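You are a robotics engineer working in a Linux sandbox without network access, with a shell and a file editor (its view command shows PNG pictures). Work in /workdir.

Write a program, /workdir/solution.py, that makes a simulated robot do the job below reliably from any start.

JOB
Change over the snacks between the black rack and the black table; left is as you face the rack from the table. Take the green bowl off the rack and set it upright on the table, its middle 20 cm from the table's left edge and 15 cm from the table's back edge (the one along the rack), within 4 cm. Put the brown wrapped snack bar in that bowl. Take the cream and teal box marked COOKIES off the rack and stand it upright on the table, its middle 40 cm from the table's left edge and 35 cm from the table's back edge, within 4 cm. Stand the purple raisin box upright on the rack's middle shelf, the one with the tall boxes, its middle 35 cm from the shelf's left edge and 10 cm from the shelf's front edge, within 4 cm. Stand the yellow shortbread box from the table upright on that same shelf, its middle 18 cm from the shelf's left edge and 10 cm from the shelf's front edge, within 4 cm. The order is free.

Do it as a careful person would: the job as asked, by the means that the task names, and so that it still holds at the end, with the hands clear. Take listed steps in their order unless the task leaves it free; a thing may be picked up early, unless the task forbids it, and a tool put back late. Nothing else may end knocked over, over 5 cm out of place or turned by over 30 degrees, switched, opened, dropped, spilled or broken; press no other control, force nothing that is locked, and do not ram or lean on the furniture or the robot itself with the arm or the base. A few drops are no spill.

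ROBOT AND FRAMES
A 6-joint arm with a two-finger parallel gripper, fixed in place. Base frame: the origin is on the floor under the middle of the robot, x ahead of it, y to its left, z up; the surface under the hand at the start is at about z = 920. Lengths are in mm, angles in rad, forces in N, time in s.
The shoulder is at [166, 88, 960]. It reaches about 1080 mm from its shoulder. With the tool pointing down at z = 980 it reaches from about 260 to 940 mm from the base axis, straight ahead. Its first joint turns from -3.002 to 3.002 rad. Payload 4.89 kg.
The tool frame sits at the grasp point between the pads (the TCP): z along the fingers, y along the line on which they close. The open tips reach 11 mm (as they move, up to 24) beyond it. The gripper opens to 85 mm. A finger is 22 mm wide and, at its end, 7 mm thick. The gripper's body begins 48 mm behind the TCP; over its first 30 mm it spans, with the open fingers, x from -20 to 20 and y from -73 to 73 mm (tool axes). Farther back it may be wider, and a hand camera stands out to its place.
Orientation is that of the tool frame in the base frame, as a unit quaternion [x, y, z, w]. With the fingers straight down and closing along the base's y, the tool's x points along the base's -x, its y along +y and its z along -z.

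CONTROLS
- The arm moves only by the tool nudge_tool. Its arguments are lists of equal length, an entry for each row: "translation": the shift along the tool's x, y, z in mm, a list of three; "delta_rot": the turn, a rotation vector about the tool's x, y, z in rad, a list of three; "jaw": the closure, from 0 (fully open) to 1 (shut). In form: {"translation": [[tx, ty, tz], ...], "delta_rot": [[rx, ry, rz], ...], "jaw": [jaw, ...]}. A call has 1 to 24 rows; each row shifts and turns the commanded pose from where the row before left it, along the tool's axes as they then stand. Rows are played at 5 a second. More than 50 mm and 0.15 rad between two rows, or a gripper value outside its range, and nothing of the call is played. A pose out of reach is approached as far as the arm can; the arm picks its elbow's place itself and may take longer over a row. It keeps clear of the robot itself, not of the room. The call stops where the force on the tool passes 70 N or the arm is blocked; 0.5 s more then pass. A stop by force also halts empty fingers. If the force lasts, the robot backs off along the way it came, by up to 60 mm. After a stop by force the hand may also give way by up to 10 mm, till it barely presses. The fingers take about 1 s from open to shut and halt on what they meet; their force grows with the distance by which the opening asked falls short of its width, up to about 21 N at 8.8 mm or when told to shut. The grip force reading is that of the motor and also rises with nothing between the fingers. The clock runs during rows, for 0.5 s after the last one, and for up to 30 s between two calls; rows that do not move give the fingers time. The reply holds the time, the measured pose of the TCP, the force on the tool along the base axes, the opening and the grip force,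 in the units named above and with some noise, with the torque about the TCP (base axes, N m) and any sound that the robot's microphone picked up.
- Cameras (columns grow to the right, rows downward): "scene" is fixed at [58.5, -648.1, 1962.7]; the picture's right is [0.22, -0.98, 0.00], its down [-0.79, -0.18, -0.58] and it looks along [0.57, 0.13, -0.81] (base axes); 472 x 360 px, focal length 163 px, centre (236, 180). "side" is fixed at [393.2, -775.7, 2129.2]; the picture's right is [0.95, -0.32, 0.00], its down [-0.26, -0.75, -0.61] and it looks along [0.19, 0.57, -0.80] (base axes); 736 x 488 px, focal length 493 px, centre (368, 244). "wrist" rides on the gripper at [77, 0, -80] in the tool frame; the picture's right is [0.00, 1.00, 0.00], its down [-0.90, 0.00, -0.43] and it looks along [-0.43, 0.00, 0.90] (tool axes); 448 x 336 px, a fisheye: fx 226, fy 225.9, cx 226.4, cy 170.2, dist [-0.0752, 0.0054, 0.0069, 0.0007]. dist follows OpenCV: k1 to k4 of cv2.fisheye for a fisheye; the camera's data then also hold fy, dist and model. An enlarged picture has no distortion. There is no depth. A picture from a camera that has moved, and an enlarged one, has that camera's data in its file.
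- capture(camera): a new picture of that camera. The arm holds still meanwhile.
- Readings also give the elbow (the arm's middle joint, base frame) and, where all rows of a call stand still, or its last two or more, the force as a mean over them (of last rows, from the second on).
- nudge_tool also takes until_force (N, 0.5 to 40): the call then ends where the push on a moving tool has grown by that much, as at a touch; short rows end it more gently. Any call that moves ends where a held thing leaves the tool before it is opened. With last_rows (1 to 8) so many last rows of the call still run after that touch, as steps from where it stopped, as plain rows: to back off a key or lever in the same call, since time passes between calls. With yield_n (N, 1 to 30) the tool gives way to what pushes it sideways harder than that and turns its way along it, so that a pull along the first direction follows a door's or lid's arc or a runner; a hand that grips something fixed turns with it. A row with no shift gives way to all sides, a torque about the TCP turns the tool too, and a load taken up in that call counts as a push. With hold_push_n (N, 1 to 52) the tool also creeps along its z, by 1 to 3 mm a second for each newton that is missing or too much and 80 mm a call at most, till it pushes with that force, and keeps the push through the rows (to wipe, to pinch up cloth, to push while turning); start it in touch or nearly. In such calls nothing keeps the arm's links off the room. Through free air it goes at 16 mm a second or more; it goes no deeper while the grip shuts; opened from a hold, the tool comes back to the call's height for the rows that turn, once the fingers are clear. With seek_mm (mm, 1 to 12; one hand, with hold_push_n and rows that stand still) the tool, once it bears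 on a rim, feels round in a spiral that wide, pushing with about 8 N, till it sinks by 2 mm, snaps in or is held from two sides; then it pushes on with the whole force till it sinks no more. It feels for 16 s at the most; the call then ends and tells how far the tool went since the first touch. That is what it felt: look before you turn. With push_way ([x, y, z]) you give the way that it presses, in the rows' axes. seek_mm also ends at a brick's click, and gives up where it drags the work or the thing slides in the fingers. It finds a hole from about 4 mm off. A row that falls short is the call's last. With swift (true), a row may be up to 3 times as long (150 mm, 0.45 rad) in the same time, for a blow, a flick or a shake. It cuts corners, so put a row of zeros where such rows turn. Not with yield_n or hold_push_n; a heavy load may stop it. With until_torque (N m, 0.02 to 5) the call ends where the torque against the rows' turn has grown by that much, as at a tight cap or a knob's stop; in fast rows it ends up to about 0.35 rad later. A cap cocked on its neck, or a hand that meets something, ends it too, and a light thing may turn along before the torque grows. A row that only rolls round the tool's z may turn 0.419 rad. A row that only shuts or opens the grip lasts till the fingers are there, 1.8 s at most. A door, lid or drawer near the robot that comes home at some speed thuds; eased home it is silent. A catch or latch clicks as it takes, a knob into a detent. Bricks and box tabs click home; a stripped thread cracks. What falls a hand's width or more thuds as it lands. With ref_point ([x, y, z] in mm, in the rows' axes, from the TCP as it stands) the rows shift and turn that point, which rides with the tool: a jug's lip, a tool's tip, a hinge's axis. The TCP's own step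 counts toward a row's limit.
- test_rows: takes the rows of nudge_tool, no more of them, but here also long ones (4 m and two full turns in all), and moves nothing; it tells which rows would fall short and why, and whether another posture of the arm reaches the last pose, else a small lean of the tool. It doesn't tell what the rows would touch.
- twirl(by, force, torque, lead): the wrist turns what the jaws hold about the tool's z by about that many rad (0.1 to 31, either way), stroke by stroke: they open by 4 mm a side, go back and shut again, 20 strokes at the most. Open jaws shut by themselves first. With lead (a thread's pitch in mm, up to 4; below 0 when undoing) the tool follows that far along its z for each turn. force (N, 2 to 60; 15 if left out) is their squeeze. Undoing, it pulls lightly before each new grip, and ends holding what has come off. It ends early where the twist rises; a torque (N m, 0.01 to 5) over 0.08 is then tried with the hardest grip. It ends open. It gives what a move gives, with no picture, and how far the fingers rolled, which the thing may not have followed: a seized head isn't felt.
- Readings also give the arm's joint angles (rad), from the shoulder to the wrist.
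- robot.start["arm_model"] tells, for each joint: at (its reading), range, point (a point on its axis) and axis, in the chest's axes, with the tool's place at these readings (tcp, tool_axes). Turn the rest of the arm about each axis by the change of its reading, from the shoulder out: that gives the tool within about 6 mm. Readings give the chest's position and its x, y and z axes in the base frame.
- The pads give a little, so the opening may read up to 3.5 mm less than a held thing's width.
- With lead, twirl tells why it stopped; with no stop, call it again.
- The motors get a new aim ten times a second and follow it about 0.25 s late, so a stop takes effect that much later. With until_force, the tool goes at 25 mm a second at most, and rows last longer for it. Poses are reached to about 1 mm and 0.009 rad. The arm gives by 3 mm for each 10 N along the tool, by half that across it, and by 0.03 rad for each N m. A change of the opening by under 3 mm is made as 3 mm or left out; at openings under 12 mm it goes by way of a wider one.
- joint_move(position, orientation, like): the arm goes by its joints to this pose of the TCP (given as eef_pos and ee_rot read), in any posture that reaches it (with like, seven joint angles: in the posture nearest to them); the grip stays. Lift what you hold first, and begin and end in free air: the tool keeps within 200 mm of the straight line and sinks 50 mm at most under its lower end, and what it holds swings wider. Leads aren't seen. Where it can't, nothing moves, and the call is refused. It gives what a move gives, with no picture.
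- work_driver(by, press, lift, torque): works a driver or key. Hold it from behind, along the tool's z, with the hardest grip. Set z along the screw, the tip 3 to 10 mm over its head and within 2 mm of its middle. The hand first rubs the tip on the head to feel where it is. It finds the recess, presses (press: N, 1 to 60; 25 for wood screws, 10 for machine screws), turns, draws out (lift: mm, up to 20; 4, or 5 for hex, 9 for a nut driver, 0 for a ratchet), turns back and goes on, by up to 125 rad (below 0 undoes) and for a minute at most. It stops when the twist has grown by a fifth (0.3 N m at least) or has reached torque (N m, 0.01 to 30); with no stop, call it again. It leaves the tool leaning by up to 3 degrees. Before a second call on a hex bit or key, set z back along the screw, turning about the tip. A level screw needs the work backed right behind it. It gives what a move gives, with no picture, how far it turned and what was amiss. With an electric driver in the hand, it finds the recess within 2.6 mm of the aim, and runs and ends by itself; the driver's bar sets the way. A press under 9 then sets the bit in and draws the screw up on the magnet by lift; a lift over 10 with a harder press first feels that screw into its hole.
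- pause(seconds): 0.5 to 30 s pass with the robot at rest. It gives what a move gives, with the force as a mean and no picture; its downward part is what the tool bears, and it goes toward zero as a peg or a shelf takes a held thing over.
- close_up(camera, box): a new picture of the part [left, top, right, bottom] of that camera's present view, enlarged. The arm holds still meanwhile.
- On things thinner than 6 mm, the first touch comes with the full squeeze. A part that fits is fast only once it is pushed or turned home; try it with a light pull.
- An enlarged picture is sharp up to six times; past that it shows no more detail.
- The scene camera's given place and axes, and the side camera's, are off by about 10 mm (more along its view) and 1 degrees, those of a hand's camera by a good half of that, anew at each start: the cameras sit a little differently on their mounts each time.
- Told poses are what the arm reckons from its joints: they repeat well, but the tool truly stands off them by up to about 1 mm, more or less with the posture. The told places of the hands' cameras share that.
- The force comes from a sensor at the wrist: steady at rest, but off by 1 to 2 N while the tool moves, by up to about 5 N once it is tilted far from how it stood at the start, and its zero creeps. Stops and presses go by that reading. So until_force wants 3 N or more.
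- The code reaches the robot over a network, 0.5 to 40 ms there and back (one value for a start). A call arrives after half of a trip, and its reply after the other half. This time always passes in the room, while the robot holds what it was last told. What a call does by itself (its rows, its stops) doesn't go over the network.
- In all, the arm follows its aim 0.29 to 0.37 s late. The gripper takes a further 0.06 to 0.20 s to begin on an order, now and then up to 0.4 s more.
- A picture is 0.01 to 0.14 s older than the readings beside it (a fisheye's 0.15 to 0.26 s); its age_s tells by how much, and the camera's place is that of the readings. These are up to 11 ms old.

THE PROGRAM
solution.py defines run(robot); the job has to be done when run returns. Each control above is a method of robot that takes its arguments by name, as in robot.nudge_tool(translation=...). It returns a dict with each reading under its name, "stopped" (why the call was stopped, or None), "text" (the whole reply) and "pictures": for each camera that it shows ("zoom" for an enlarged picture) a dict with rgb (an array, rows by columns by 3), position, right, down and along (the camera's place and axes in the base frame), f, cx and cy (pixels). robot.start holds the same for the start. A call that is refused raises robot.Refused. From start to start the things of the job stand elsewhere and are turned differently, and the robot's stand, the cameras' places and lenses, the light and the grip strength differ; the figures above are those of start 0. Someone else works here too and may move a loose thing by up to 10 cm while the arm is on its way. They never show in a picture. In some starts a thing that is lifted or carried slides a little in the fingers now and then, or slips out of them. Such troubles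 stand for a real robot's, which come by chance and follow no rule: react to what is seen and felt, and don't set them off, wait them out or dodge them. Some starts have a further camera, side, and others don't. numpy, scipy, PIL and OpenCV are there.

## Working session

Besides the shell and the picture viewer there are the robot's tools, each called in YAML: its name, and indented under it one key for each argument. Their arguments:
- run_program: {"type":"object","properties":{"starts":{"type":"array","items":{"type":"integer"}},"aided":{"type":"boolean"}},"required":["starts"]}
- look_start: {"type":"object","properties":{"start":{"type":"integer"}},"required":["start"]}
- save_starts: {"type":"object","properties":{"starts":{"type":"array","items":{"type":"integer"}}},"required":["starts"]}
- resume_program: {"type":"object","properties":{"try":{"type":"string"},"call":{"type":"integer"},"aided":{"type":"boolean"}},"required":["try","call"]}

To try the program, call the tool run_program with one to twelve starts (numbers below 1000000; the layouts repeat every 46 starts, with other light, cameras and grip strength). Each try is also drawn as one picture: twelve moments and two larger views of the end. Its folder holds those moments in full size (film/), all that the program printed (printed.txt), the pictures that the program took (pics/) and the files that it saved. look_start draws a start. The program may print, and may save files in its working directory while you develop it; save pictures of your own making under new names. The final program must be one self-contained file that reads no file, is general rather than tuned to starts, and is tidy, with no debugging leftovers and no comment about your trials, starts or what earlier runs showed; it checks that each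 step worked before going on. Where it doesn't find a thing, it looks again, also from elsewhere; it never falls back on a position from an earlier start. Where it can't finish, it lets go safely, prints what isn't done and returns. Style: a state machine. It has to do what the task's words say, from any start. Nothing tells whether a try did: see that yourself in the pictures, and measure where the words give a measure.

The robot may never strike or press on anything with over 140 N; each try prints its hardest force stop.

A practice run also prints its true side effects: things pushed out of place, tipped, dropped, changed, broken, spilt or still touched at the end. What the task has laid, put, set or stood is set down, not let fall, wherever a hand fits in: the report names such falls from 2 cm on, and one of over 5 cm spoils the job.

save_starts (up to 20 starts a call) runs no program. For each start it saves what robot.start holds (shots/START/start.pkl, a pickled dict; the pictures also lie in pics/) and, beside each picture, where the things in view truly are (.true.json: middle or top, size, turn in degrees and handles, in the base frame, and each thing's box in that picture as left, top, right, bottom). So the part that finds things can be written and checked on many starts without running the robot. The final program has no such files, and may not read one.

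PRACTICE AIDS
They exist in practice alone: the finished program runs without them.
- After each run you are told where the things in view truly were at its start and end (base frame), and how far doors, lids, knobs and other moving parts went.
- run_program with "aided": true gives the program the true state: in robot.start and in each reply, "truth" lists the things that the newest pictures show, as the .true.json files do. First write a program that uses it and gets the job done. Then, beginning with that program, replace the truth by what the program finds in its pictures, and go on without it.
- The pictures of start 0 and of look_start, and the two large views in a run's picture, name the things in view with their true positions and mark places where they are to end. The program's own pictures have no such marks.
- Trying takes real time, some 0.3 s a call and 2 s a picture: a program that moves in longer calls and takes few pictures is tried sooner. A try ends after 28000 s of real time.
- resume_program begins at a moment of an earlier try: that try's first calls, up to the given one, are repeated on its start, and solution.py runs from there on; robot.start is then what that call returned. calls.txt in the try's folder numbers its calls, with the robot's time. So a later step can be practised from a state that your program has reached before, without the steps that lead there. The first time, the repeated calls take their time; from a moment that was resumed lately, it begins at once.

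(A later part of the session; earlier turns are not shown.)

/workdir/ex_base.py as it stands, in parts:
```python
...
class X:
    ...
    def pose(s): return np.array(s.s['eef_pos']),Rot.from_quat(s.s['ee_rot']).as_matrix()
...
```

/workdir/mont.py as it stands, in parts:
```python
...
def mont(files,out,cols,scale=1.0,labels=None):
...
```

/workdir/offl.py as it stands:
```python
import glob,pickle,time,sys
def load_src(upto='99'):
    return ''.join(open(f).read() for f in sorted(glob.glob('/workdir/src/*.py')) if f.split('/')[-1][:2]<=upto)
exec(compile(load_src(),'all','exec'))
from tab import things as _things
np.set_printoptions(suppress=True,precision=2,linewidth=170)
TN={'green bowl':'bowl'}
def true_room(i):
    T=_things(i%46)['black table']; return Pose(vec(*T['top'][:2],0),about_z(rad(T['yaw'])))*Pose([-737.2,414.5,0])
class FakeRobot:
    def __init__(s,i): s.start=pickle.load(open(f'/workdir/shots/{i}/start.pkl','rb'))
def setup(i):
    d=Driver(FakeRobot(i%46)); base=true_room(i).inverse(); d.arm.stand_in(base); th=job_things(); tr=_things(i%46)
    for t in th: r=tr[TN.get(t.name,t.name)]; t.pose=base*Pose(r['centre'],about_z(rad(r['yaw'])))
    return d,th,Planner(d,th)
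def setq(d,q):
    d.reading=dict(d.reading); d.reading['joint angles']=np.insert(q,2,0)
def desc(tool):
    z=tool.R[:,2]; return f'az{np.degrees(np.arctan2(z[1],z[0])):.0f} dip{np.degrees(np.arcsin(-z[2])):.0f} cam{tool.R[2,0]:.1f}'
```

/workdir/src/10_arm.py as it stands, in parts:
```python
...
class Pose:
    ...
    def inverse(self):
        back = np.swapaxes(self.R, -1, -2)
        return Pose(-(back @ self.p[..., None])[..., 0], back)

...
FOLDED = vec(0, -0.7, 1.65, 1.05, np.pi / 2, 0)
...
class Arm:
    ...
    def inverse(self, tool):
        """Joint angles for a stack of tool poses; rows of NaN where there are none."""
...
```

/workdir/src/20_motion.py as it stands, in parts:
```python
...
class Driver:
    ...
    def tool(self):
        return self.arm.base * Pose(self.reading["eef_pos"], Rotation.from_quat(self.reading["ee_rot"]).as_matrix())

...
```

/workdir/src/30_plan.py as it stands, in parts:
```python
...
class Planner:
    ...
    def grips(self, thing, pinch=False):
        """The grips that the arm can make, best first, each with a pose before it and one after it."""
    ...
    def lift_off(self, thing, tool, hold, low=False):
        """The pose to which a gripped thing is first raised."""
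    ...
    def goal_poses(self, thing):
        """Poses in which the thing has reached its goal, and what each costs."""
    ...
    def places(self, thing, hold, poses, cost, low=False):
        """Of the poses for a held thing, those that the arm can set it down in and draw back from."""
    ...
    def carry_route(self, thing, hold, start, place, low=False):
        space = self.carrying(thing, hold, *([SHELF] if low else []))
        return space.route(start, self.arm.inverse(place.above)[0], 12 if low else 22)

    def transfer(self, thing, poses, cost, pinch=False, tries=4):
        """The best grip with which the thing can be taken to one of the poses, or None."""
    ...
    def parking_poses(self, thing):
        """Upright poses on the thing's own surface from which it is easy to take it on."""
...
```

View /workdir/start0/pics/000_side.png

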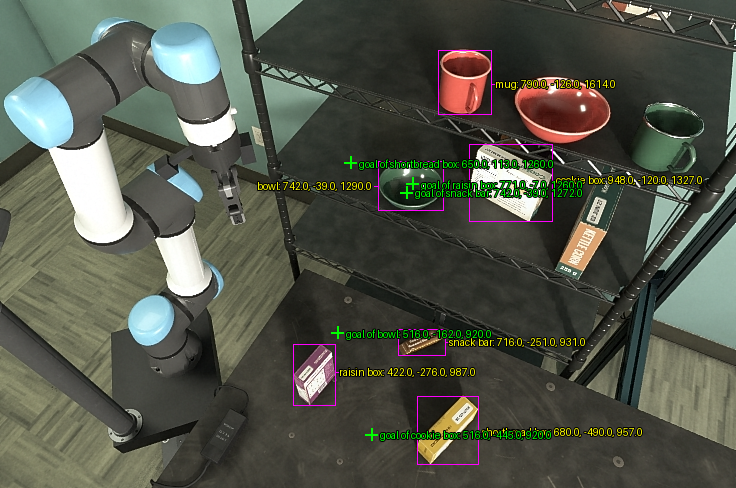

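```bash
cd /workdir; cat exp_base.py camlib.py cal0.py tab.py mont.py m1.py; ls runs runs/00* | head -80
```

```text
FURNITURE=[Block.spanning((0,1475),(-829,0),(0,920)),Block.spanning((-90,795),(35,650),(0,957)),Block.spanning((-90,795),(35,650),(1225,1265)),
Block.spanning((-90,795),(35,650),(1538,2300)),Block.spanning((300,795),(10,100),(1575,1700)),Block.spanning((-92,-52),(27,67),(0,2300)),Block.spanning((758,798),(27,67),(0,2300)),
Block.spanning((632,695),(45,245),(1265,1430)),Block.spanning((-20,400),(470,650),(1265,1490)),Block.spanning((400,795),(350,650),(1265,1490)),
Block.spanning((0,125),(-670,-390),(900,955))]
import pickle
np.set_printoptions(suppress=True,precision=2,linewidth=160)
NAMES=('bowl','cookie box','raisin box','shortbread box','snack bar')
class X:
    def __init__(s,robot):
        s.r=robot; s.d=Driver(robot); s.log=[]; s.arm=s.d.arm; s.th={}
        T=[t for t in robot.start['truth'] if t['name']=='black table'][0]
        s.room=Pose(vec(*T['top'][:2],0),about_z(rad(T['yaw'])))*Pose([-737.2,414.5,0]); s.arm.stand_in(s.room.inverse()); s.upd(robot.start['truth'])
    def upd(s,truth):
        for t in truth:
            if t['name'] in NAMES and not(t['name']=='bowl' and t['centre'][2]>1580): s.th[t['name']]=(s.arm.base*Pose(t['centre'],about_z(rad(t['yaw']))),np.array(t['size']),t)
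    def blocks(s,*but): return FURNITURE+[Block(p,z) for n,(p,z,_) in s.th.items() if n not in but]
    def pic(s,cam,box=None):
        r=s.r.capture(camera=cam) if box is None else s.r.close_up(camera=cam,box=box)
        p=list(r['pictures'].values())[0]; s.upd(r['truth'])
        s.log.append(dict(cam=cam,box=box,pic=p,tool=(s.d.tool.p,s.d.tool.R),truth=r.get('truth'),O=s.room.p,yaw=s.room.yaw,opening=s.d.opening)); pickle.dump(s.log,open('log.pkl','wb'))
    def zoom(s,w=110):
        p=s.r.start['pictures']['side']; d=s.room.apply(s.d.tool.p[None])[0]-p['position']; c=np.array([d@p['right'],d@p['down']])/(d@p['along'])*p['f']+[p['cx'],p['cy']]
        c=np.clip(c,w,[736-w,488-w]); s.pic('side',[int(c[0]-w),int(c[1]-w*.66),int(c[0]+w),int(c[1]+w*.66)])
    def show(s,tag,n):
        s.zoom(); p,z,t=s.th[n]; rel=s.d.tool.inverse()*p
        print(tag,'| op',s.d.opening,'gf',s.d.reading['grasp_force'],'F',s.d.force,'T',s.d.tool.R.T@s.arm.base.R@s.d.reading['ft_torque'],'| obj',p.p.round(),'yaw %.0f'%np.degrees(p.yaw),'tilt',t['tilt'],t['foot_top_z'],'rel',rel.p.round())
    def go(s,tool,blocks,load=None,pace=1,lb=None):
        q=s.arm.inverse(tool)[0]; sp=Space(s.arm,blocks,s.d.opening,load,lb); path=sp.route(s.d.joints,q)
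        if path is None: raise Trouble('no route')
        st=s.d.follow(path,pace)
        if st: print('STOP',st,s.d.reading['text'])
    def line(s,tool,pace=.3,**k):
        path=Space(s.arm,[],85).straight(s.d.tool,tool); st=s.d.follow(path,pace,**k)
        if st: print('STOP',st, (s.d.tool.p-tool.p))
def edges(size):
    n=[max(2,int(z/30)+1) for z in size]; P=np.stack(grid(*[np.linspace(-.5,.5,k) for k in n]),1); return P[(np.abs(P)>.49).sum(1)>=2]*size
def fold(x):
    d=x.d; q=d.joints; f=vec(q[0],-0.75,1.75,1.0,np.pi/2,q[5]); d.follow(np.linspace(q,f,40),.9)
    g=f.copy(); g[0]=max(-x.arm.base.yaw-.2,-1.3); g[5]=0; d.follow(np.linspace(f,g,40),.9)
import numpy as np, cv2, pickle
from scipy.spatial.transform import Rotation as Rot
class V:
    def __init__(s,p,dx=np.zeros(6),O=np.zeros(3),yaw=0):
        s.p=p; s.rgb=p['rgb']; s.fish=p.get('model')=='fisheye'; s.f=np.array([p['f'],p.get('fy',p['f'])]); s.c=np.array([p['cx'],p['cy']]); s.k=p.get('dist')
        Rw=Rot.from_euler('z',yaw).as_matrix()
        s.R0=Rw.T@np.stack([p['right'],p['down'],p['along']],1); s.t0=Rw.T@(p['position']-O); s.set(dx)
    def set(s,dx):
        s.R=s.R0@Rot.from_rotvec(dx[3:]).as_matrix(); s.t=s.t0+s.R0@dx[:3]
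    def proj(s,P):
        d=(np.asarray(P,float)-s.t)@s.R
        if not s.fish: return d[...,:2]/np.maximum(d[...,2:],1e-3)*s.f+s.c
        r=np.hypot(d[...,0],d[...,1])+1e-9; th=np.arctan2(r,d[...,2]); t2=th*th; k=s.k
        td=th*(1+t2*(k[0]+t2*(k[1]+t2*(k[2]+t2*k[3]))))
        return d[...,:2]*(td/r)[...,None]*s.f+s.c
    def cray(s,uv):
        m=(np.asarray(uv,float)-s.c)/s.f
        if not s.fish: d=np.concatenate([m,np.ones(m.shape[:-1]+(1,))],-1); return d/np.linalg.norm(d,axis=-1,keepdims=True)
        td=np.linalg.norm(m,axis=-1)+1e-9; th=td.copy(); k=s.k
        for _ in range(12):
            t2=th*th; th=td/(1+t2*(k[0]+t2*(k[1]+t2*(k[2]+t2*k[3]))))
        return np.concatenate([m*(np.sin(th)/td)[...,None],np.cos(th)[...,None]],-1)
    def ray(s,uv): return s.cray(uv)@s.R.T
from camlib import *
from scipy.optimize import least_squares
L=[l for r in('005','006') for l in pickle.load(open(f'runs/{r}_start0/log.pkl','rb')) if l['cam']=='wrist']
sift=cv2.SIFT_create(contrastThreshold=0.015)
for kind in (True,False):
    Vs=[V(l['pic']) for l in L if (l['box'] is None)==kind]
    F=[sift.detectAndCompute(cv2.cvtColor(v.rgb,cv2.COLOR_RGB2GRAY),None) for v in Vs]
    M=[]
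    for i in range(len(Vs)):
        for j in range(i):
            if np.linalg.norm(Vs[i].t-Vs[j].t)<30: continue
            m=[a for a,b in cv2.BFMatcher().knnMatch(F[i][1],F[j][1],2) if a.distance<0.75*b.distance]
            if not m: continue
            a=np.array([F[i][0][k.queryIdx].pt for k in m]); b=np.array([F[j][0][k.trainIdx].pt for k in m])
            k=np.linalg.norm(a-b,axis=1)>3
            M.append((i,j,a[k],b[k]))
    def res(x):
        for v in Vs: v.set(x[:6])
        out=[]
        for i,j,a,b in M:
            ra,rb=Vs[i].ray(a+x[6]),Vs[j].ray(b+x[6]); t=Vs[j].t-Vs[i].t; t=t/np.linalg.norm(t)
            na,nb=np.cross(t,ra),np.cross(t,rb)
            out.append((na*rb).sum(1)/np.sqrt((na**2).sum(1)+(nb**2).sum(1))*226)
        return np.concatenate(out+[x[6:]*100])
    x=np.zeros(7)
    for fs in (3,1,.4):
        r=least_squares(res,x,loss='cauchy',f_scale=fs,x_scale=[1,1,1,.002,.002,.002,.1]); x=r.x
    e=res(x); print(len(e),(abs(e)<0.7).sum(),x[:3].round(1),np.degrees(x[3:6]).round(2),x[6],np.median(abs(e)))
    np.save(f'dx0_{int(kind)}.npy',x[:6])
import json,glob,pickle,numpy as np,os
def things(i):
    d={}
    for f in glob.glob(f'shots/{i}/pics/*.true.json'):
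        for t in json.load(open(f))['things']:
            d.setdefault(t['name'],t)
    return d
if __name__=='__main__':
  for i in range(52):
    if not os.path.exists(f'shots/{i}'): continue
    s=pickle.load(open(f'shots/{i}/start.pkl','rb'))
    d=things(i)
    print(i,list(s['pictures']),s['eef_pos'],s['ee_rot'],s['chest position'])
    for n,t in d.items():
        print('    ',n,t.get('centre',t.get('top')),t['size'],t['yaw'],t.get('tilt'))
import sys,cv2,numpy as np
def mont(files,out,cols,scale=1.0,labels=None):
    ims=[cv2.imread(f) if isinstance(f,str) else f for f in files]
    ims=[cv2.resize(i,None,fx=scale,fy=scale,interpolation=cv2.INTER_AREA if scale<1 else cv2.INTER_CUBIC) for i in ims]
    h=max(i.shape[0] for i in ims); w=max(i.shape[1] for i in ims)
    rows=(len(ims)+cols-1)//cols
    M=np.zeros((rows*h,cols*w,3),np.uint8)
    for k,i in enumerate(ims):
        r,c=divmod(k,cols); M[r*h:r*h+i.shape[0],c*w:c*w+i.shape[1]]=i
        if labels: cv2.putText(M,str(labels[k]),(c*w+5,r*h+18),0,0.6,(0,255,255),2)
    cv2.imwrite(out,M)
from camlib import *
from mont import *
dx=(np.load('dx0_0.npy')+np.load('dx0_1.npy'))/2
L=[l for r in('005','006') for l in pickle.load(open(f'runs/{r}_start0/log.pkl','rb')) if l['cam']=='wrist']
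Vs=[V(l['pic'],dx,l['O'],l['yaw']) for l in L]
def rect(v,ax,val,ra,rb,s=1.0,g=50,gam=0.6):
    A,B=np.meshgrid(np.arange(ra[0],ra[1],1/s),np.arange(rb[1],rb[0],-1/s)); C=0*A+val
    P=np.stack({2:[A,B,C],1:[A,C,B],0:[C,A,B]}[ax],-1)
    uv=v.proj(P).astype(np.float32); im=cv2.remap(v.rgb[...,::-1],uv[...,0],uv[...,1],cv2.INTER_CUBIC)
    im=((im/255.)**gam*255).astype(np.uint8)
    for a in range(-1000,2000,g):
        for b in range(-1000,2000,g):
            c=(int((a-ra[0])*s),int((rb[1]-b)*s))
            cv2.circle(im,c,1,(0,0,255) if a==0 or b==0 else (0,255,255),-1)
            if a%(2*g)==0 and c[1]<g*s and c[1]>=0: cv2.putText(im,str(a),(c[0]-10,12),0,0.4,(255,255,0))
            if b%(2*g)==0 and c[0]<g*s and c[0]>=0: cv2.putText(im,str(b),(0,c[1]),0,0.4,(255,255,0))
    return im
if __name__=='__main__':
    for i,v in enumerate(Vs): print(i,v.fish,v.t.round(),v.R[:,2].round(2))
    mont([rect(Vs[i],2,920,(-150,750),(-900,100),0.9) for i in (0,1)],'v/a.png',2)
runs:
004_start10
005_start0
006_start0
007_start0
007_start1
007_start3
008_start17
008_start21
008_start4
008_start43
009_start17
009_start21
009_start43
009_start5

runs/004_start10:
pics

runs/005_start0:
calls.txt
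film
film.png
log.pkl
pics
printed.txt
solution.py

runs/006_start0:
calls.txt
film
film.png
log.pkl
pics
printed.txt
solution.py

runs/007_start0:
calls.txt
film
film.png
log.pkl
pics
printed.txt
solution.py

runs/007_start1:
calls.txt
film
film.png
pics
printed.txt
solution.py

runs/007_start3:
calls.txt
film
film.png
log.pkl
pics
printed.txt
solution.py

runs/008_start17:
calls.txt
film
film.png
log.pkl
pics
printed.txt
solution.py

runs/008_start21:
calls.txt
film
film.png
log.pkl
pics
printed.txt
solution.py
```

```bash
cd /workdir; cat o1.txt o2.txt; cat > lay.py <<'E'
from offl import *
for i in eval(sys.argv[1]):
    d,th,pl=setup(i)
    print(i,'base',d.arm.base.p[:2].round(),round(np.degrees(d.arm.base.yaw)),'piv',d.arm.pivot.round(),' '.join(f"{t.name[:5]}({t.pose.p[0]:.0f},{t.pose.p[1]:.0f},{np.degrees(t.pose.yaw):.0f})" for t in th))
E
python lay.py 'range(46)'
```

```text
0: [green 0+14 d62] [cooki 28+3 sk8 d21] [short 18+5 sk16 d50] [raisi 2+1 sk0 d21] [snack 0+26 d90] 5s
1: [green 28+14 d42] [cookiPINCH 45+22 sk-38 d20] [cooki 16+2 sk8 d45] [short 8+4 sk0 d45] [raisi 7+38 sk8 d40] [snack 0+26 d90] 27s
2: [green 5+14 d62] [cooki 26+2 sk0 d21] [short 29+10 sk-16 d50] [raisi 3+1 sk0 d30] [snack 0+26 d90] 5s
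3: [green 5+14 d62] [cooki 26+3 sk0 d18] [short 8+4 sk0 d50] [raisi 2+1 sk0 d18] [snack 0+26 d90] 3s
4: [green 23+14 d45] [cookiPINCH 63+19 sk-48 d12] [cooki 16+2 sk8 d45] [short 8+3 sk0 d50] [raisi NO] [snack 12+26 d75] [raisi NO] STUCK 18s
5: [green 18+14 d48] [cooki 26+3 sk0 d21] [short 35+10 sk24 d50] [raisi 2+2 sk0 d15] [snack 0+26 d90] 4s
6: [green 28+14 d42] [cooki 26+3 sk0 d18] [short 11+5 sk-8 d50] [raisi 3+1 sk0 d30] [snack 0+26 d90] 4s
7: [green 5+14 d62] [cooki 25+1 sk0 d40] [short 32+3 sk-16 d35] [raisi 2+1 sk0 d18] [snack 0+26 d90] 5s
8: [green 0+14 d62] [cooki 26+3 sk0 d18] [short 19+41 sk0 d50] [raisi 3+1 sk0 d27] [snack 0+26 d90] 3s
9: [green 5+14 d62] [cooki 68+3 sk24 d21] [short 8+4 sk0 d50] [raisi 5+38 sk8 d40] [snack 0+26 d90] 8s
10: [green 28+14 d42] [cooki NO] [short 8+3 sk0 d50] [cooki NO] [raisi 2+1 sk-0 d24] [cooki NO] [snack 21+26 d90] [cooki NO] STUCK 4s
11: [green 5+14 d62] [cooki 26+2 sk0 d21] [short 10+4 sk0 d50] [raisi 2+2 sk0 d15] [snack 0+26 d90] 4s
12: [green 23+14 d45] [cookiPINCH 34+19 sk-28 d18] [cooki 16+2 sk8 d45] [short 8+3 sk0 d50] [raisi 2+1 sk0 d21] [snack 5+26 d75] 7s
13: [green 0+14 d62] [cooki 33+3 sk-8 d15] [short 46+13 sk-16 d55] [raisi 2+1 sk0 d21] [snack 8+26 d75] 4s
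14: [green 14+14 d52] [cooki 26+3 sk0 d21] [short 20+4 sk0 d27] [raisi 3+1 sk0 d27] [snack 0+26 d90] 8s
15: [green 18+14 d48] [cooki 31+3 sk-8 d18] [short 8+6 sk0 d45] [raisi 3+1 sk0 d30] [snack 0+26 d90] 11s
16: [green 2+14 d62] [cookiPINCH 30+26 sk-22 d15] [cooki 16+2 sk8 d45] [short 11+4 sk8 d50] [raisi 3+1 sk0 d30] [snack 0+26 d90] 7s
17: [green 9+14 d59] [cookiPINCH 45+27 sk-38 d18] [cooki 16+2 sk8 d45] [short 8+3 sk0 d50] [raisi 2+1 sk0 d24] [snack 0+26 d90] 7s
18: [green 4+14 d62] [cookiPINCH 64+27 sk48 d22] [cooki 16+2 sk8 d45] [short 8+4 sk0 d50] [raisi 3+1 sk0 d30] [snack 0+26 d90] 5s
19: [green 5+14 d62] [cooki 26+3 sk0 d18] [short 11+6 sk8 d45] [raisi 2+1 sk0 d18] [snack 0+26 d90] 7s
20: [green 0+14 d62] [cooki 11+1 sk0 d50] [short 8+4 sk0 d50] [raisi NO] [snack 0+26 d90] [raisi NO] STUCK 5s
21: [green 5+14 d62] [cookiPINCH 36+19 sk-30 d18] [cooki 16+2 sk8 d45] [short NO] [raisi 3+3 sk-0 d30] [short NO] [snack 0+26 d90] [short NO] STUCK 10s
22: [green 5+14 d62] [cookiPINCH 37+13 sk-30 d20] [cooki 16+2 sk8 d45] [short 8+3 sk0 d50] [raisi 2+1 sk0 d24] [snack 15+27 d75] 7s
23: [green 5+14 d62] [cooki 26+3 sk0 d21] [short 22+3 sk8 d27] [raisi 2+2 sk0 d21] [snack 0+26 d90] 4s
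24: [green 7+14 d59] [cooki 26+2 sk0 d24] [short 8+4 sk-0 d50] [raisi 2+2 sk0 d15] [snack 4+26 d75] 4s
25: [green 6+14 d62] [cooki 26+2 sk0 d21] [short 8+4 sk0 d50] [raisi 2+2 sk-0 d15] [snack 24+26 d75] 5s
26: [green 23+14 d45] [cooki 26+4 sk0 d24] [short NO] [raisi 2+3 sk0 d21] [short NO] [snack 0+26 d90] [short NO] STUCK 68s
27: [green 29+14 d42] [cooki NO] [short 8+4 sk0 d50] [cookiPINCH 83+20 sk-53 d12] [cooki 16+2 sk8 d45] [raisi 7+2 sk8 d30] [snack 0+26 d90] 16s
28: [green 7+15 d59] [cooki 26+3 sk0 d18] [short 20+3 sk0 d27] [raisi 2+2 sk0 d21] [snack 0+26 d90] 3s
29: [green 14+14 d52] [cooki 26+3 sk0 d21] [short 8+4 sk-0 d50] [raisi 3+1 sk0 d30] [snack 0+26 d90] 5s
30: [green 10+14 d55] [cooki 36+3 sk-16 d18] [short 19+14 sk8 d55] [raisi 3+1 sk0 d30] [snack 0+26 d90] 5s
31: [green 5+14 d62] [cooki 24+2 sk0 d40] [short 8+4 sk0 d50] [raisi 2+1 sk0 d24] [snack 0+26 d90] 4s
32: [green 5+14 d62] [cooki 26+3 sk0 d21] [short 10+4 sk8 d50] [raisi 2+1 sk0 d24] [snack 0+26 d90] 5s
33: [green 5+14 d62] [cooki 26+3 sk0 d18] [short 8+4 sk0 d50] [raisi 2+1 sk0 d18] [snack 0+26 d90] 5s
34: [green 10+14 d55] [cooki 26+2 sk0 d18] [short 8+4 sk0 d50] [raisi 2+2 sk0 d15] [snack 0+26 d90] 6s
35: [green 16+14 d52] [cooki 55+5 sk-24 d15] [short NO] [raisi 13+3 sk-16 d30] [short NO] [snack NO] STUCK 62s
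36: [green 7+14 d59] [cookiPINCH 89+28 sk-55 d12] [cooki 17+2 sk8 d45] [short 22+2 sk8 d27] [raisi 2+2 sk0 d18] [snack NO] STUCK 3s
37: [green 5+14 d62] [cooki 55+4 sk24 d18] [short 16+14 sk-8 d55] [raisi 3+1 sk0 d30] [snack 17+26 d75] 7s
38: [green 19+14 d48] [cooki 26+3 sk0 d18] [short 8+4 sk0 d50] [raisi 2+2 sk0 d15] [snack 5+26 d75] 5s
39: [green 5+14 d62] [cookiPINCH 42+23 sk-35 d15] [cooki 16+1 sk8 d45] [short 30+2 sk16 d30] [raisi 6+7 sk8 d35] [snack 0+26 d90] 9s
40: [green 5+14 d62] [cooki 26+2 sk0 d18] [short 8+6 sk-0 d45] [raisi 5+1 sk8 d30] [snack 0+26 d90] 14s
41: [green 24+14 d45] [cooki 26+3 sk0 d18] [short 8+4 sk0 d50] [raisi 2+2 sk0 d15] [snack 0+26 d90] 5s
42: [green 14+14 d52] [cookiPINCH 37+14 sk-32 d22] [cooki 16+2 sk8 d45] [short 8+3 sk0 d50] [raisi 3+1 sk-0 d30] [snack 0+26 d90] 7s
43: [green 23+14 d45] [cookiPINCH 43+16 sk-38 d22] [cooki 16+2 sk8 d45] [short 8+3 sk0 d50] [raisi 3+1 sk-0 d30] [snack 0+26 d90] 6s
44: [green 14+14 d52] [cooki 28+2 sk-8 d21] [short 15+3 sk0 d50] [raisi 2+1 sk0 d24] [snack 0+27 d90] 6s
45: [green 28+14 d42] [cooki 26+4 sk0 d21] [short 8+5 sk0 d50] [raisi 3+1 sk0 d30] [snack 0+26 d90] 10s
0 base [-280. -400.] 45 piv [-237. -358.  960.] green(273,97,176) cooki(476,185,166) short(548,-266,-111) raisi(214,-297,-101) snack(404,-72,51)
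1 base [-230. -500.] 90 piv [-230. -440.  960.] green(319,269,88) cooki(478,196,121) short(549,-182,86) raisi(243,-286,33) snack(430,-123,34)
2 base [-330. -401.] 45 piv [-287. -358.  960.] green(316,115,0) cooki(483,64,-5) short(547,-204,7) raisi(258,-288,-96) snack(323,-72,81)
3 base [-330. -400.] 45 piv [-287. -357.  960.] green(222,136,177) cooki(464,160,57) short(540,-250,90) raisi(213,-325,-77) snack(408,-104,68)
4 base [-280. -400.] 90 piv [-280. -340.  960.] green(266,243,-131) cooki(499,176,128) short(547,-273,105) raisi(248,-347,68) snack(482,-23,12)
5 base [-379. -451.] 45 piv [-337. -408.  960.] green(278,222,148) cooki(468,66,-1) short(541,-250,90) raisi(205,-322,-9) snack(394,-160,-36)
6 base [-330. -500.] 45 piv [-287. -458.  960.] green(271,261,-34) cooki(480,106,64) short(549,-208,103) raisi(204,-325,36) snack(338,-78,100)
7 base [-280. -400.] 0 piv [-220. -400.  960.] green(285,120,83) cooki(480,150,72) short(557,-306,-54) raisi(229,-422,-115) snack(355,-38,-6)
8 base [-330. -500.] 45 piv [-287. -458.  960.] green(249,99,75) cooki(499,159,47) short(551,-245,-123) raisi(257,-296,-4) snack(459,-79,122)
9 base [-330. -301.] 45 piv [-287. -258.  960.] green(254,119,-10) cooki(496,148,147) short(553,-303,-86) raisi(227,-414,36) snack(485,-86,-17)
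10 base [-380. -550.] 45 piv [-338. -508.  960.] green(251,259,4) cooki(473,153,165) short(540,-250,90) raisi(246,-369,170) snack(229,-35,10)
11 base [-330. -451.] 45 piv [-287. -408.  960.] green(297,133,104) cooki(483,144,-150) short(558,-312,112) raisi(255,-358,-95) snack(473,-60,-113)
12 base [-330. -400.] 45 piv [-287. -357.  960.] green(279,235,-48) cooki(488,124,-67) short(555,-322,-55) raisi(249,-366,-49) snack(583,-69,24)
13 base [-330. -500.] 45 piv [-287. -458.  960.] green(258,95,82) cooki(482,200,73) short(539,-195,-151) raisi(284,-315,84) snack(483,-32,-4)
14 base [-230. -400.] 45 piv [-188. -358.  960.] green(227,202,136) cooki(473,172,-179) short(540,-250,90) raisi(200,-364,89) snack(474,-51,21)
15 base [-229. -500.] 45 piv [-187. -458.  960.] green(226,221,130) cooki(485,144,104) short(541,-250,90) raisi(254,-331,123) snack(436,-55,-136)
16 base [-330. -500.] 45 piv [-288. -458.  960.] green(222,103,-106) cooki(478,161,100) short(558,-238,111) raisi(245,-296,-40) snack(424,-176,32)
17 base [-330. -500.] 45 piv [-287. -458.  960.] green(280,172,139) cooki(483,153,-71) short(540,-250,90) raisi(237,-367,143) snack(369,-141,-45)
18 base [-330. -500.] 45 piv [-287. -458.  960.] green(297,106,44) cooki(499,131,150) short(543,-299,-85) raisi(261,-350,98) snack(425,-142,83)
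19 base [-330. -401.] 45 piv [-288. -359.  960.] green(272,131,-37) cooki(500,138,40) short(559,-265,57) raisi(243,-340,-80) snack(528,-106,3)
20 base [-280. -350.] 45 piv [-238. -308.  960.] green(297,98,-81) cooki(480,106,64) short(558,-320,-100) raisi(208,-396,-173) snack(485,-125,-153)
21 base [-330. -401.] 45 piv [-287. -359.  960.] green(225,139,-92) cooki(479,148,116) short(555,-281,65) raisi(208,-384,31) snack(352,-124,148)
22 base [-280. -351.] 45 piv [-237. -308.  960.] green(216,119,-175) cooki(482,208,123) short(541,-250,90) raisi(235,-328,110) snack(335,-163,-102)
23 base [-330. -401.] 45 piv [-287. -359.  960.] green(252,144,45) cooki(479,138,-161) short(547,-255,82) raisi(210,-340,-31) snack(458,-101,143)
24 base [-380. -400.] 45 piv [-338. -358.  960.] green(296,161,-106) cooki(481,210,42) short(547,-210,164) raisi(209,-326,-87) snack(540,-122,10)
25 base [-330. -401.] 45 piv [-287. -359.  960.] green(204,155,-172) cooki(473,143,165) short(546,-299,88) raisi(202,-377,81) snack(568,-87,-62)
26 base [-280. -399.] 90 piv [-280. -340.  960.] green(235,242,114) cooki(473,226,-129) short(540,-249,90) raisi(251,-359,-49) snack(352,-92,68)
27 base [-229. -500.] 45 piv [-187. -458.  960.] green(314,271,-97) cooki(488,167,146) short(558,-283,107) raisi(217,-326,28) snack(404,-162,-73)
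28 base [-330. -500.] 0 piv [-270. -499.  960.] green(206,170,-71) cooki(475,98,74) short(540,-250,90) raisi(204,-308,-163) snack(402,-144,-57)
29 base [-330. -500.] 45 piv [-287. -458.  960.] green(242,204,126) cooki(468,56,-7) short(546,-312,66) raisi(264,-329,111) snack(444,-91,28)
30 base [-330. -401.] 45 piv [-287. -359.  960.] green(230,186,-5) cooki(470,162,-84) short(540,-251,90) raisi(239,-295,99) snack(374,-146,-148)
31 base [-229. -500.] 45 piv [-187. -458.  960.] green(215,118,113) cooki(481,154,-119) short(522,-277,86) raisi(244,-390,-23) snack(411,-74,46)
32 base [-280. -351.] 45 piv [-237. -309.  960.] green(221,154,-37) cooki(472,180,-4) short(541,-250,90) raisi(220,-329,-71) snack(420,-81,80)
33 base [-330. -401.] 45 piv [-287. -359.  960.] green(273,121,-99) cooki(490,127,-121) short(540,-251,90) raisi(251,-361,-6) snack(394,-184,-143)
34 base [-330. -451.] 45 piv [-287. -408.  960.] green(253,186,150) cooki(480,106,64) short(540,-250,90) raisi(205,-362,-15) snack(347,-85,74)
35 base [-330. -400.] 90 piv [-330. -340.  960.] green(223,212,116) cooki(479,174,95) short(540,-250,90) raisi(246,-329,-8) snack(545,-142,-2)
36 base [-330. -500.] 0 piv [-270. -500.  960.] green(238,158,128) cooki(483,130,128) short(539,-304,-92) raisi(227,-320,82) snack(587,-84,132)
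37 base [-229. -500.] 45 piv [-187. -458.  960.] green(261,117,-175) cooki(485,174,156) short(541,-197,178) raisi(256,-278,-25) snack(306,-23,6)
38 base [-330. -400.] 45 piv [-287. -357.  960.] green(309,228,28) cooki(490,162,78) short(540,-250,90) raisi(239,-342,85) snack(545,-74,82)
39 base [-330. -451.] 45 piv [-288. -408.  960.] green(231,119,-85) cooki(480,127,-61) short(541,-250,90) raisi(256,-294,-80) snack(420,-132,-123)
40 base [-280. -351.] 45 piv [-237. -309.  960.] green(226,124,-64) cooki(497,172,45) short(546,-299,66) raisi(249,-389,41) snack(464,-66,-179)
41 base [-280. -450.] 0 piv [-220. -450.  960.] green(292,250,-173) cooki(487,168,-125) short(552,-266,96) raisi(262,-348,-93) snack(490,-84,-159)
42 base [-230. -400.] 45 piv [-188. -358.  960.] green(254,194,71) cooki(492,203,127) short(540,-250,90) raisi(235,-299,141) snack(375,-130,42)
43 base [-280. -400.] 45 piv [-237. -358.  960.] green(290,247,7) cooki(464,175,-49) short(541,-250,90) raisi(263,-320,128) snack(464,-129,176)
44 base [-330. -350.] 45 piv [-287. -308.  960.] green(296,198,-3) cooki(464,215,89) short(540,-250,90) raisi(237,-335,-176) snack(358,-132,-93)
45 base [-330. -500.] 90 piv [-330. -441.  960.] green(264,255,-100) cooki(480,106,64) short(540,-250,90) raisi(254,-365,103) snack(410,-76,-91)
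```

```bash
cd /workdir; cat > p2.py <<'E'
from offl import *
def dbg(pl,t):
    poses,cost=pl.goal_poses(t)
    g=pl.grips(t); print(t.name,'grips',len(g))
    if not len(g): return
    dips=np.degrees(np.arcsin(-g.tool.R[:,2,2])).round(); az=np.degrees(np.arctan2(g.tool.R[:,1,2],g.tool.R[:,0,2])).round(); cam=np.sign(g.tool.R[:,2,0])
    seen=set()
    for i in range(len(g)):
        k=(dips[i],round(az[i]/90),cam[i])
        if k in seen: continue
        seen.add(k); P=pl.places(t,g[i].hold,poses,cost)
        r=pl.lift_off(t,g[i].tool,g[i].hold)
        s=''
        if len(P) and r is not None:
            t0=time.time(); s=f'carry {pl.carry_route(t,g[i].hold,pl.arm.inverse(r)[0],P[0]) is not None} {time.time()-t0:.1f}s'+f' q {pl.arm.inverse(r)[0]} -> {pl.arm.inverse(P[0].above)[0]}'
        print(' ',i,desc(g[i].tool),round(g.cost[i]),'places',len(P),P.cost[:1].round(),r is not None,s)
i=int(sys.argv[1]); name=sys.argv[2]
d,th,pl=setup(i); q=FOLDED.copy(); q[0]=max(-d.arm.base.yaw-.2,-1.3); setq(d,q)
if len(sys.argv)>3:
  for t in th[:2]:
    p=pl.transfer(t,*pl.goal_poses(t))
    if p is None:
        p=pl.transfer(t,*pl.parking_poses(t),pinch=True); t.pose=p.place.pose; p=pl.transfer(t,*pl.goal_poses(t))
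    t.pose=p.place.pose; print(t.name,t.pose.p,np.degrees(t.pose.yaw))
dbg(pl,[t for t in th if t.name.startswith(name)][0])
E
python p2.py 4 rai 1; python p2.py 20 rai 1; python p2.py 21 sho 1; python p2.py 35 snack 1;  python p2.py 36 snack 1
```

```text
green bowl [ 200.  -150.   944.5] 109.99999999999999
cookie box [ 400. -350.  982.] -69.99999999999999
raisin box grips 1597
  0 az-112 dip75 cam-0.3 0 places 0 [] True 
  1 az-112 dip60 cam-0.5 0 places 0 [] True 
  2 az-112 dip55 cam-0.6 0 places 0 [] True 
  6 az-112 dip65 cam-0.4 0 places 0 [] True 
  14 az-112 dip70 cam-0.3 2 places 0 [] True 
  16 az-112 dip75 cam0.3 2 places 0 [] True 
  17 az-112 dip60 cam0.5 2 places 0 [] True 
  18 az-112 dip55 cam0.6 2 places 0 [] True 
  24 az-112 dip65 cam0.4 2 places 0 [] True 
  25 az-112 dip27 cam-0.9 3 places 60 [3.] True carry True 1.6s q [-1.45  0.44  1.35  1.03  2.46  2.46] -> [-1.2   0.09  1.36  2.5   1.13 -0.24]
  28 az-112 dip30 cam-0.9 3 places 51 [3.] True carry True 1.0s q [-1.46  0.42  1.37  1.1   2.44  2.4 ] -> [-1.26  0.12  1.28  2.32  0.95 -0.42]
  36 az-112 dip35 cam-0.8 3 places 39 [8.] True carry False 3.3s q [-1.47  0.38  1.4   1.19  2.38  2.31] -> [-1.33  0.24  1.02  1.79  0.73 -0.91]
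  38 az-112 dip40 cam-0.8 3 places 12 [40.] True carry True 2.7s q [-1.49  0.35  1.42  1.28  2.33  2.23] -> [-1.3   0.19  1.05  1.85  0.9  -0.73]
  46 az-112 dip45 cam-0.7 3 places 0 [] True 
  52 az-112 dip50 cam-0.6 3 places 0 [] True 
  65 az-112 dip70 cam0.3 4 places 0 [] True 
  95 az-112 dip45 cam0.7 5 places 0 [] True 
  101 az-112 dip50 cam0.6 5 places 0 [] True 
  124 az-112 dip24 cam-0.9 6 places 66 [3.] True carry True 3.7s q [-1.44  0.47  1.33  0.96  2.49  2.52] -> [-1.2   0.09  1.4   2.59  1.11 -0.22]
  162 az-120 dip40 cam0.8 7 places 0 [] True 
  193 az-104 dip21 cam-0.9 8 places 69 [3.] True carry False 5.6s q [-1.41  0.42  1.44  1.06  2.6   2.44] -> [-1.21  0.09  1.44  2.69  1.1  -0.2 ]
  366 az-120 dip35 cam0.8 11 places 0 [] True 
  382 az-104 dip18 cam-1.0 12 places 76 [3.] True carry False 5.9s q [-1.41  0.44  1.42  0.98  2.63  2.52] -> [-1.21  0.09  1.48  2.78  1.08 -0.17]
  600 az-104 dip15 cam-1.0 15 places 75 [3.] True carry False 5.5s q [-1.4   0.47  1.39  0.88  2.66  2.61] -> [-1.22  0.09  1.51  2.87  1.07 -0.15]
  704 az-128 dip30 cam0.9 18 places 0 [] True 
  967 az-136 dip65 cam-0.4 23 places 0 [] True 
  971 az-136 dip60 cam-0.5 23 places 0 [] True 
  989 az-136 dip55 cam-0.6 23 places 0 [] True 
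  1001 az-136 dip70 cam-0.3 24 places 0 [] True 
  1033 az-136 dip65 cam0.4 25 places 0 [] True 
  1035 az-136 dip60 cam0.5 25 places 0 [] True 
  1037 az-136 dip55 cam0.6 25 places 0 [] True 
  1059 az-136 dip30 cam-0.9 26 places 51 [3.] True carry True 1.0s q [-1.54  0.6   1.06  0.74  2.19  2.72] -> [-1.26  0.12  1.28  2.32  0.95 -0.42]
  1065 az-136 dip70 cam0.3 26 places 0 [] True 
  1069 az-136 dip50 cam-0.6 26 places 0 [] True 
  1089 az-136 dip35 cam-0.8 26 places 39 [8.] True carry False 3.0s q [-1.55  0.55  1.11  0.85  2.16  2.65] -> [-1.33  0.24  1.02  1.79  0.73 -0.91]
  1092 az-136 dip45 cam-0.7 26 places 0 [] True 
  1131 az-136 dip40 cam-0.8 27 places 12 [40.] True carry False 2.8s q [-1.56  0.5   1.16  0.94  2.13  2.59] -> [-1.3   0.19  1.05  1.85  0.9  -0.73]
  1152 az-136 dip50 cam0.6 28 places 0 [] True 
  1160 az-136 dip45 cam0.7 28 places 0 [] True 
  1182 az-128 dip27 cam0.9 29 places 0 [] True 
  1184 az-136 dip27 cam-0.9 29 places 60 [3.] True carry True 0.8s q [-1.53  0.63  1.03  0.68  2.21  2.76] -> [-1.2   0.09  1.36  2.5   1.13 -0.24]
  1191 az-136 dip40 cam0.8 29 places 0 [] True 
  1208 az-136 dip35 cam0.8 30 places 0 [] True 
  1220 az-104 dip12 cam-1.0 31 places 54 [3.] True carry False 2.6s q [-1.38  0.51  1.32  0.74  2.66  2.72] -> [-1.23  0.08  1.54  2.95  1.05 -0.12]
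  1243 az-136 dip75 cam-0.3 31 places 0 [] True 
  1283 az-136 dip30 cam0.9 32 places 0 [] True 
  1322 az-136 dip75 cam0.3 33 places 0 [] True 
  1399 az-136 dip24 cam-0.9 35 places 60 [3.] True carry False 4.0s q [-1.53  0.65  0.98  0.6   2.22  2.8 ] -> [-1.2   0.09  1.38  2.57  1.11 -0.22]
  1503 az-136 dip21 cam-0.9 40 places 64 [3.] True carry False 3.8s q [-1.51  0.7   0.92  0.52  2.22  2.84] -> [-1.22  0.06  1.45  2.67  1.09 -0.2 ]
  1509 az-136 dip27 cam0.9 41 places 0 [] True 
  1565 az-136 dip18 cam-1.0 50 places 67 [3.] True carry False 3.8s q [-1.51  0.73  0.9   0.46  2.23  2.89] -> [-1.22  0.07  1.48  2.76  1.07 -0.18]
  1590 az-136 dip24 cam0.9 69 places 0 [] True 
  1593 az-136 dip15 cam-1.0 72 places 70 [3.] True carry False 3.4s q [-1.5   0.76  0.87  0.4   2.24  2.93] -> [-1.23  0.07  1.51  2.85  1.06 -0.15]
green bowl [ 200.  -150.   944.5] -80.00000000000003
cookie box [ 400. -350.  982.] 50.00000000000001
raisin box grips 2206
  0 az-173 dip75 cam-0.3 0 places 0 [] True 
  2 az7 dip75 cam-0.3 0 places 0 [] True 
  4 az-173 dip70 cam-0.3 0 places 0 [] True 
  5 az7 dip70 cam-0.3 0 places 0 [] True 
  6 az-173 dip65 cam-0.4 0 places 0 [] True 
  7 az7 dip65 cam-0.4 0 places 0 [] True 
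  8 az7 dip60 cam-0.5 0 places 0 [] True 
  9 az-173 dip60 cam-0.5 0 places 0 [] True 
  36 az-173 dip75 cam0.3 2 places 0 [] True 
  38 az7 dip75 cam0.3 2 places 0 [] True 
  40 az-173 dip70 cam0.3 2 places 0 [] True 
  41 az7 dip70 cam0.3 2 places 0 [] True 
  42 az-173 dip65 cam0.4 2 places 0 [] True 
  43 az7 dip65 cam0.4 2 places 0 [] True 
  44 az-173 dip60 cam0.5 2 places 0 [] True 
  45 az7 dip60 cam0.5 2 places 0 [] True 
  46 az-173 dip55 cam0.6 2 places 0 [] True 
  58 az179 dip75 cam-0.3 3 places 0 [] True 
  66 az179 dip70 cam-0.3 3 places 0 [] True 
  70 az179 dip65 cam-0.4 3 places 0 [] True 
  76 az-1 dip55 cam-0.6 3 places 0 [] True 
  137 az-165 dip55 cam-0.6 4 places 0 [] True 
  150 az179 dip60 cam-0.5 4 places 0 [] True 
  155 az179 dip75 cam0.3 5 places 0 [] True 
  163 az179 dip70 cam0.3 5 places 0 [] True 
  169 az179 dip65 cam0.4 5 places 0 [] True 
  173 az179 dip60 cam0.5 5 places 0 [] True 
  176 az179 dip55 cam0.6 5 places 0 [] True 
  178 az-1 dip55 cam0.6 5 places 0 [] True 
  202 az-173 dip50 cam0.6 5 places 0 [] True 
  221 az-1 dip50 cam-0.6 6 places 0 [] True 
  238 az-1 dip45 cam-0.7 6 places 0 [] True 
  280 az-165 dip45 cam0.7 7 places 0 [] True 
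  282 az-1 dip50 cam0.6 8 places 0 [] True 
  283 az179 dip50 cam0.6 8 places 0 [] True 
  286 az-1 dip45 cam0.7 8 places 0 [] True 
  408 az-165 dip40 cam0.8 10 places 0 [] True 
  438 az-1 dip35 cam-0.8 11 places 60 [3.] True carry True 0.2s q [-1.82 -0.67  2.62  2.6   0.8  -0.75] -> [-0.57  0.02  1.33  2.01  0.81 -0.73]
  580 az-1 dip40 cam-0.8 12 places 0 [] True 
  632 az-165 dip50 cam-0.6 13 places 0 [] True 
  641 az-1 dip35 cam0.8 13 places 0 [] True 
  659 az179 dip45 cam0.7 13 places 0 [] True 
  676 az-9 dip30 cam-0.9 13 places 60 [3.] True carry True 0.2s q [-1.67 -0.52  2.65  3.04  0.96 -0.42] -> [-0.57  0.02  1.36  2.14  0.75 -0.67]
  829 az-1 dip40 cam0.8 14 places 0 [] True 
  844 az-9 dip30 cam0.9 15 places 0 [] True 
  849 az-157 dip35 cam0.8 15 places 0 [] True 
  951 az179 dip55 cam-0.6 17 places 0 [] True 
  1000 az-157 dip45 cam-0.7 18 places 0 [] True 
  1047 az-157 dip30 cam0.9 19 places 0 [] True 
  1086 az179 dip40 cam0.8 19 places 0 [] True 
  1426 az-157 dip40 cam-0.8 25 places 0 [] True 
  1582 az-157 dip27 cam0.9 27 places 0 [] True 
  1960 az-149 dip24 cam0.9 35 places 0 [] True 
  1962 az-149 dip35 cam-0.8 35 places 0 [] True 
  2147 az-149 dip21 cam0.9 42 places 0 [] True 
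  2158 az171 dip50 cam-0.6 45 places 0 [] True 
  2175 az163 dip35 cam0.8 49 places 0 [] True 
  2202 az-149 dip18 cam1.0 66 places 0 [] True 
green bowl [ 200.  -150.   944.5] -80.00000000000003
cookie box [ 400. -350.  982.] 50.00000000000001
shortbread box grips 805
  0 az65 dip75 cam-0.3 0 places 0 [] True 
  2 az65 dip70 cam-0.3 1 places 0 [] True 
  3 az65 dip75 cam0.3 2 places 0 [] True 
  9 az65 dip70 cam0.3 3 places 0 [] True 
  11 az57 dip65 cam-0.4 4 places 0 [] True 
  17 az57 dip65 cam0.4 6 places 0 [] True 
  47 az49 dip60 cam-0.5 13 places 0 [] True 
  55 az49 dip60 cam0.5 15 places 0 [] True 
  83 az41 dip75 cam-0.3 23 places 0 [] True 
  84 az-91 dip75 cam-0.3 23 places 0 [] True 
  86 az41 dip70 cam-0.3 23 places 0 [] True 
  89 az41 dip65 cam-0.4 24 places 0 [] True 
  93 az41 dip75 cam0.3 25 places 0 [] True 
  94 az41 dip70 cam0.3 25 places 0 [] True 
  95 az-91 dip75 cam0.3 25 places 0 [] True 
  97 az-91 dip70 cam-0.3 25 places 0 [] True 
  98 az41 dip65 cam0.4 25 places 0 [] True 
  104 az81 dip55 cam-0.6 27 places 0 [] True 
  109 az81 dip50 cam-0.6 27 places 9 [26.] True carry True 0.3s q [-1.04  0.85  0.78  1.55  0.88 -1.7 ] -> [-0.35  0.05  1.24  1.63  0.95 -1.02]
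  111 az-91 dip70 cam0.3 27 places 0 [] True 
  115 az41 dip60 cam-0.5 28 places 0 [] True 
  117 az73 dip27 cam-0.9 28 places 67 [3.] True carry True 0.6s q [-1.18  0.77  1.11  1.69  0.48 -1.78] -> [-0.54 -0.11  1.61  1.95  0.53 -1.06]
  120 az81 dip55 cam0.6 29 places 0 [] True 
  122 az41 dip60 cam0.5 29 places 0 [] True 
  127 az81 dip50 cam0.6 29 places 9 [26.] True carry True 0.3s q [-1.04  0.85  0.78  1.55  0.88  1.44] -> [-0.35  0.05  1.24  1.63  0.95  2.12]
  130 az73 dip21 cam0.9 29 places 67 [3.] True carry True 0.5s q [-1.19  0.78  1.12  1.63  0.38  1.28] -> [-0.56 -0.12  1.7   2.11  0.43  2.14]
  133 az73 dip30 cam-0.9 29 places 67 [3.] True carry True 0.5s q [-1.17  0.76  1.1   1.71  0.53 -1.74] -> [-0.52 -0.11  1.57  1.89  0.58 -1.08]
  134 az73 dip24 cam0.9 29 places 67 [3.] True carry True 0.5s q [-1.18  0.78  1.11  1.67  0.43  1.32] -> [-0.56 -0.03  1.49  1.56  0.42  1.69]
  141 az73 dip27 cam0.9 30 places 67 [3.] True carry True 1.7s q [-1.18  0.77  1.11  1.69  0.48  1.36] -> [-0.55 -0.03  1.45  1.54  0.47  1.7 ]
  144 az81 dip45 cam-0.7 30 places 38 [5.] True carry True 0.4s q [-1.06  0.85  0.79  1.53  0.79 -1.74] -> [-0.35  0.04  1.28  1.71  0.87 -0.99]
  145 az73 dip18 cam1.0 30 places 67 [3.] True carry True 0.5s q [-1.2   0.79  1.12  1.57  0.33  1.22] -> [-0.53 -0.16  1.83  2.58  0.53  2.55]
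  148 az81 dip35 cam-0.8 31 places 66 [3.] True carry True 0.3s q [-1.15  0.83  0.89  1.44  0.64 -1.92] -> [-0.5  -0.09  1.5   1.8   0.67 -1.09]
  157 az73 dip30 cam0.9 31 places 67 [3.] True carry True 2.0s q [-1.17  0.76  1.1   1.71  0.53  1.4 ] -> [-0.54 -0.02  1.42  1.52  0.53  1.72]
  159 az81 dip40 cam-0.8 32 places 67 [3.] True carry True 0.4s q [-1.13  0.82  0.88  1.48  0.72 -1.86] -> [-0.47 -0.06  1.43  1.72  0.76 -1.1 ]
  174 az81 dip45 cam0.7 32 places 38 [5.] True carry True 2.5s q [-1.06  0.85  0.79  1.53  0.79  1.4 ] -> [-0.35  0.04  1.28  1.71  0.87  2.15]
  182 az81 dip35 cam0.8 33 places 66 [3.] True carry True 1.6s q [-1.15  0.83  0.89  1.44  0.64  1.22] -> [-0.5  -0.09  1.5   1.8   0.67  2.05]
  184 az81 dip15 cam1.0 33 places 67 [3.] True carry True 2.2s q [-1.19  0.93  0.81  0.99  0.36  0.79] -> [-0.54 -0.14  1.86  2.71  0.49  2.62]
  191 az41 dip55 cam-0.6 33 places 0 [] True 
  195 az81 dip40 cam0.8 34 places 67 [3.] True carry True 1.4s q [-1.13  0.82  0.88  1.48  0.72  1.28] -> [-0.47 -0.06  1.43  1.72  0.76  2.04]
  210 az41 dip55 cam0.6 34 places 0 [] True 
  211 az81 dip12 cam1.0 34 places 46 [3.] True carry False 3.0s q [-1.2   0.96  0.76  0.85  0.33  0.68] -> [-0.55 -0.12  1.89  2.85  0.46  2.7 ]
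  233 az73 dip24 cam-0.9 35 places 67 [3.] True carry True 1.5s q [-1.18  0.77  1.1   1.65  0.43 -1.82] -> [-0.56 -0.03  1.46  1.54  0.42 -1.45]
  667 az41 dip50 cam-0.6 58 places 9 [39.] True carry True 0.2s q [-1.    0.64  1.27  2.38  1.03 -0.8 ] -> [-0.35  0.05  1.21  1.6   0.95 -1.02]
  700 az41 dip50 cam0.6 60 places 9 [39.] True carry True 0.5s q [-1.    0.64  1.27  2.38  1.03  2.34] -> [-0.35  0.05  1.21  1.6   0.95  2.12]
green bowl [ 200.  -150.   944.5] 0.0
cookie box [ 400. -350.  982.] -80.00000000000003
snack bar grips 0
green bowl [ 200.  -150.   944.5] 109.99999999999999
cookie box [ 400. -350.  982.] 70.0
snack bar grips 0
```

```bash
cd /workdir; python - <<'E'
from mont import *
ids=[0,1,7,10,20,26,28,36,45]
mont([f'shots/{i}/pics/000_scene.png' for i in ids],'v/a.png',3,1.0,ids)
mont([f'shots/{i}/pics/000_wrist.png' for i in ids],'v/b.png',3,1.0,ids)
E
```

```text
(no output)
```

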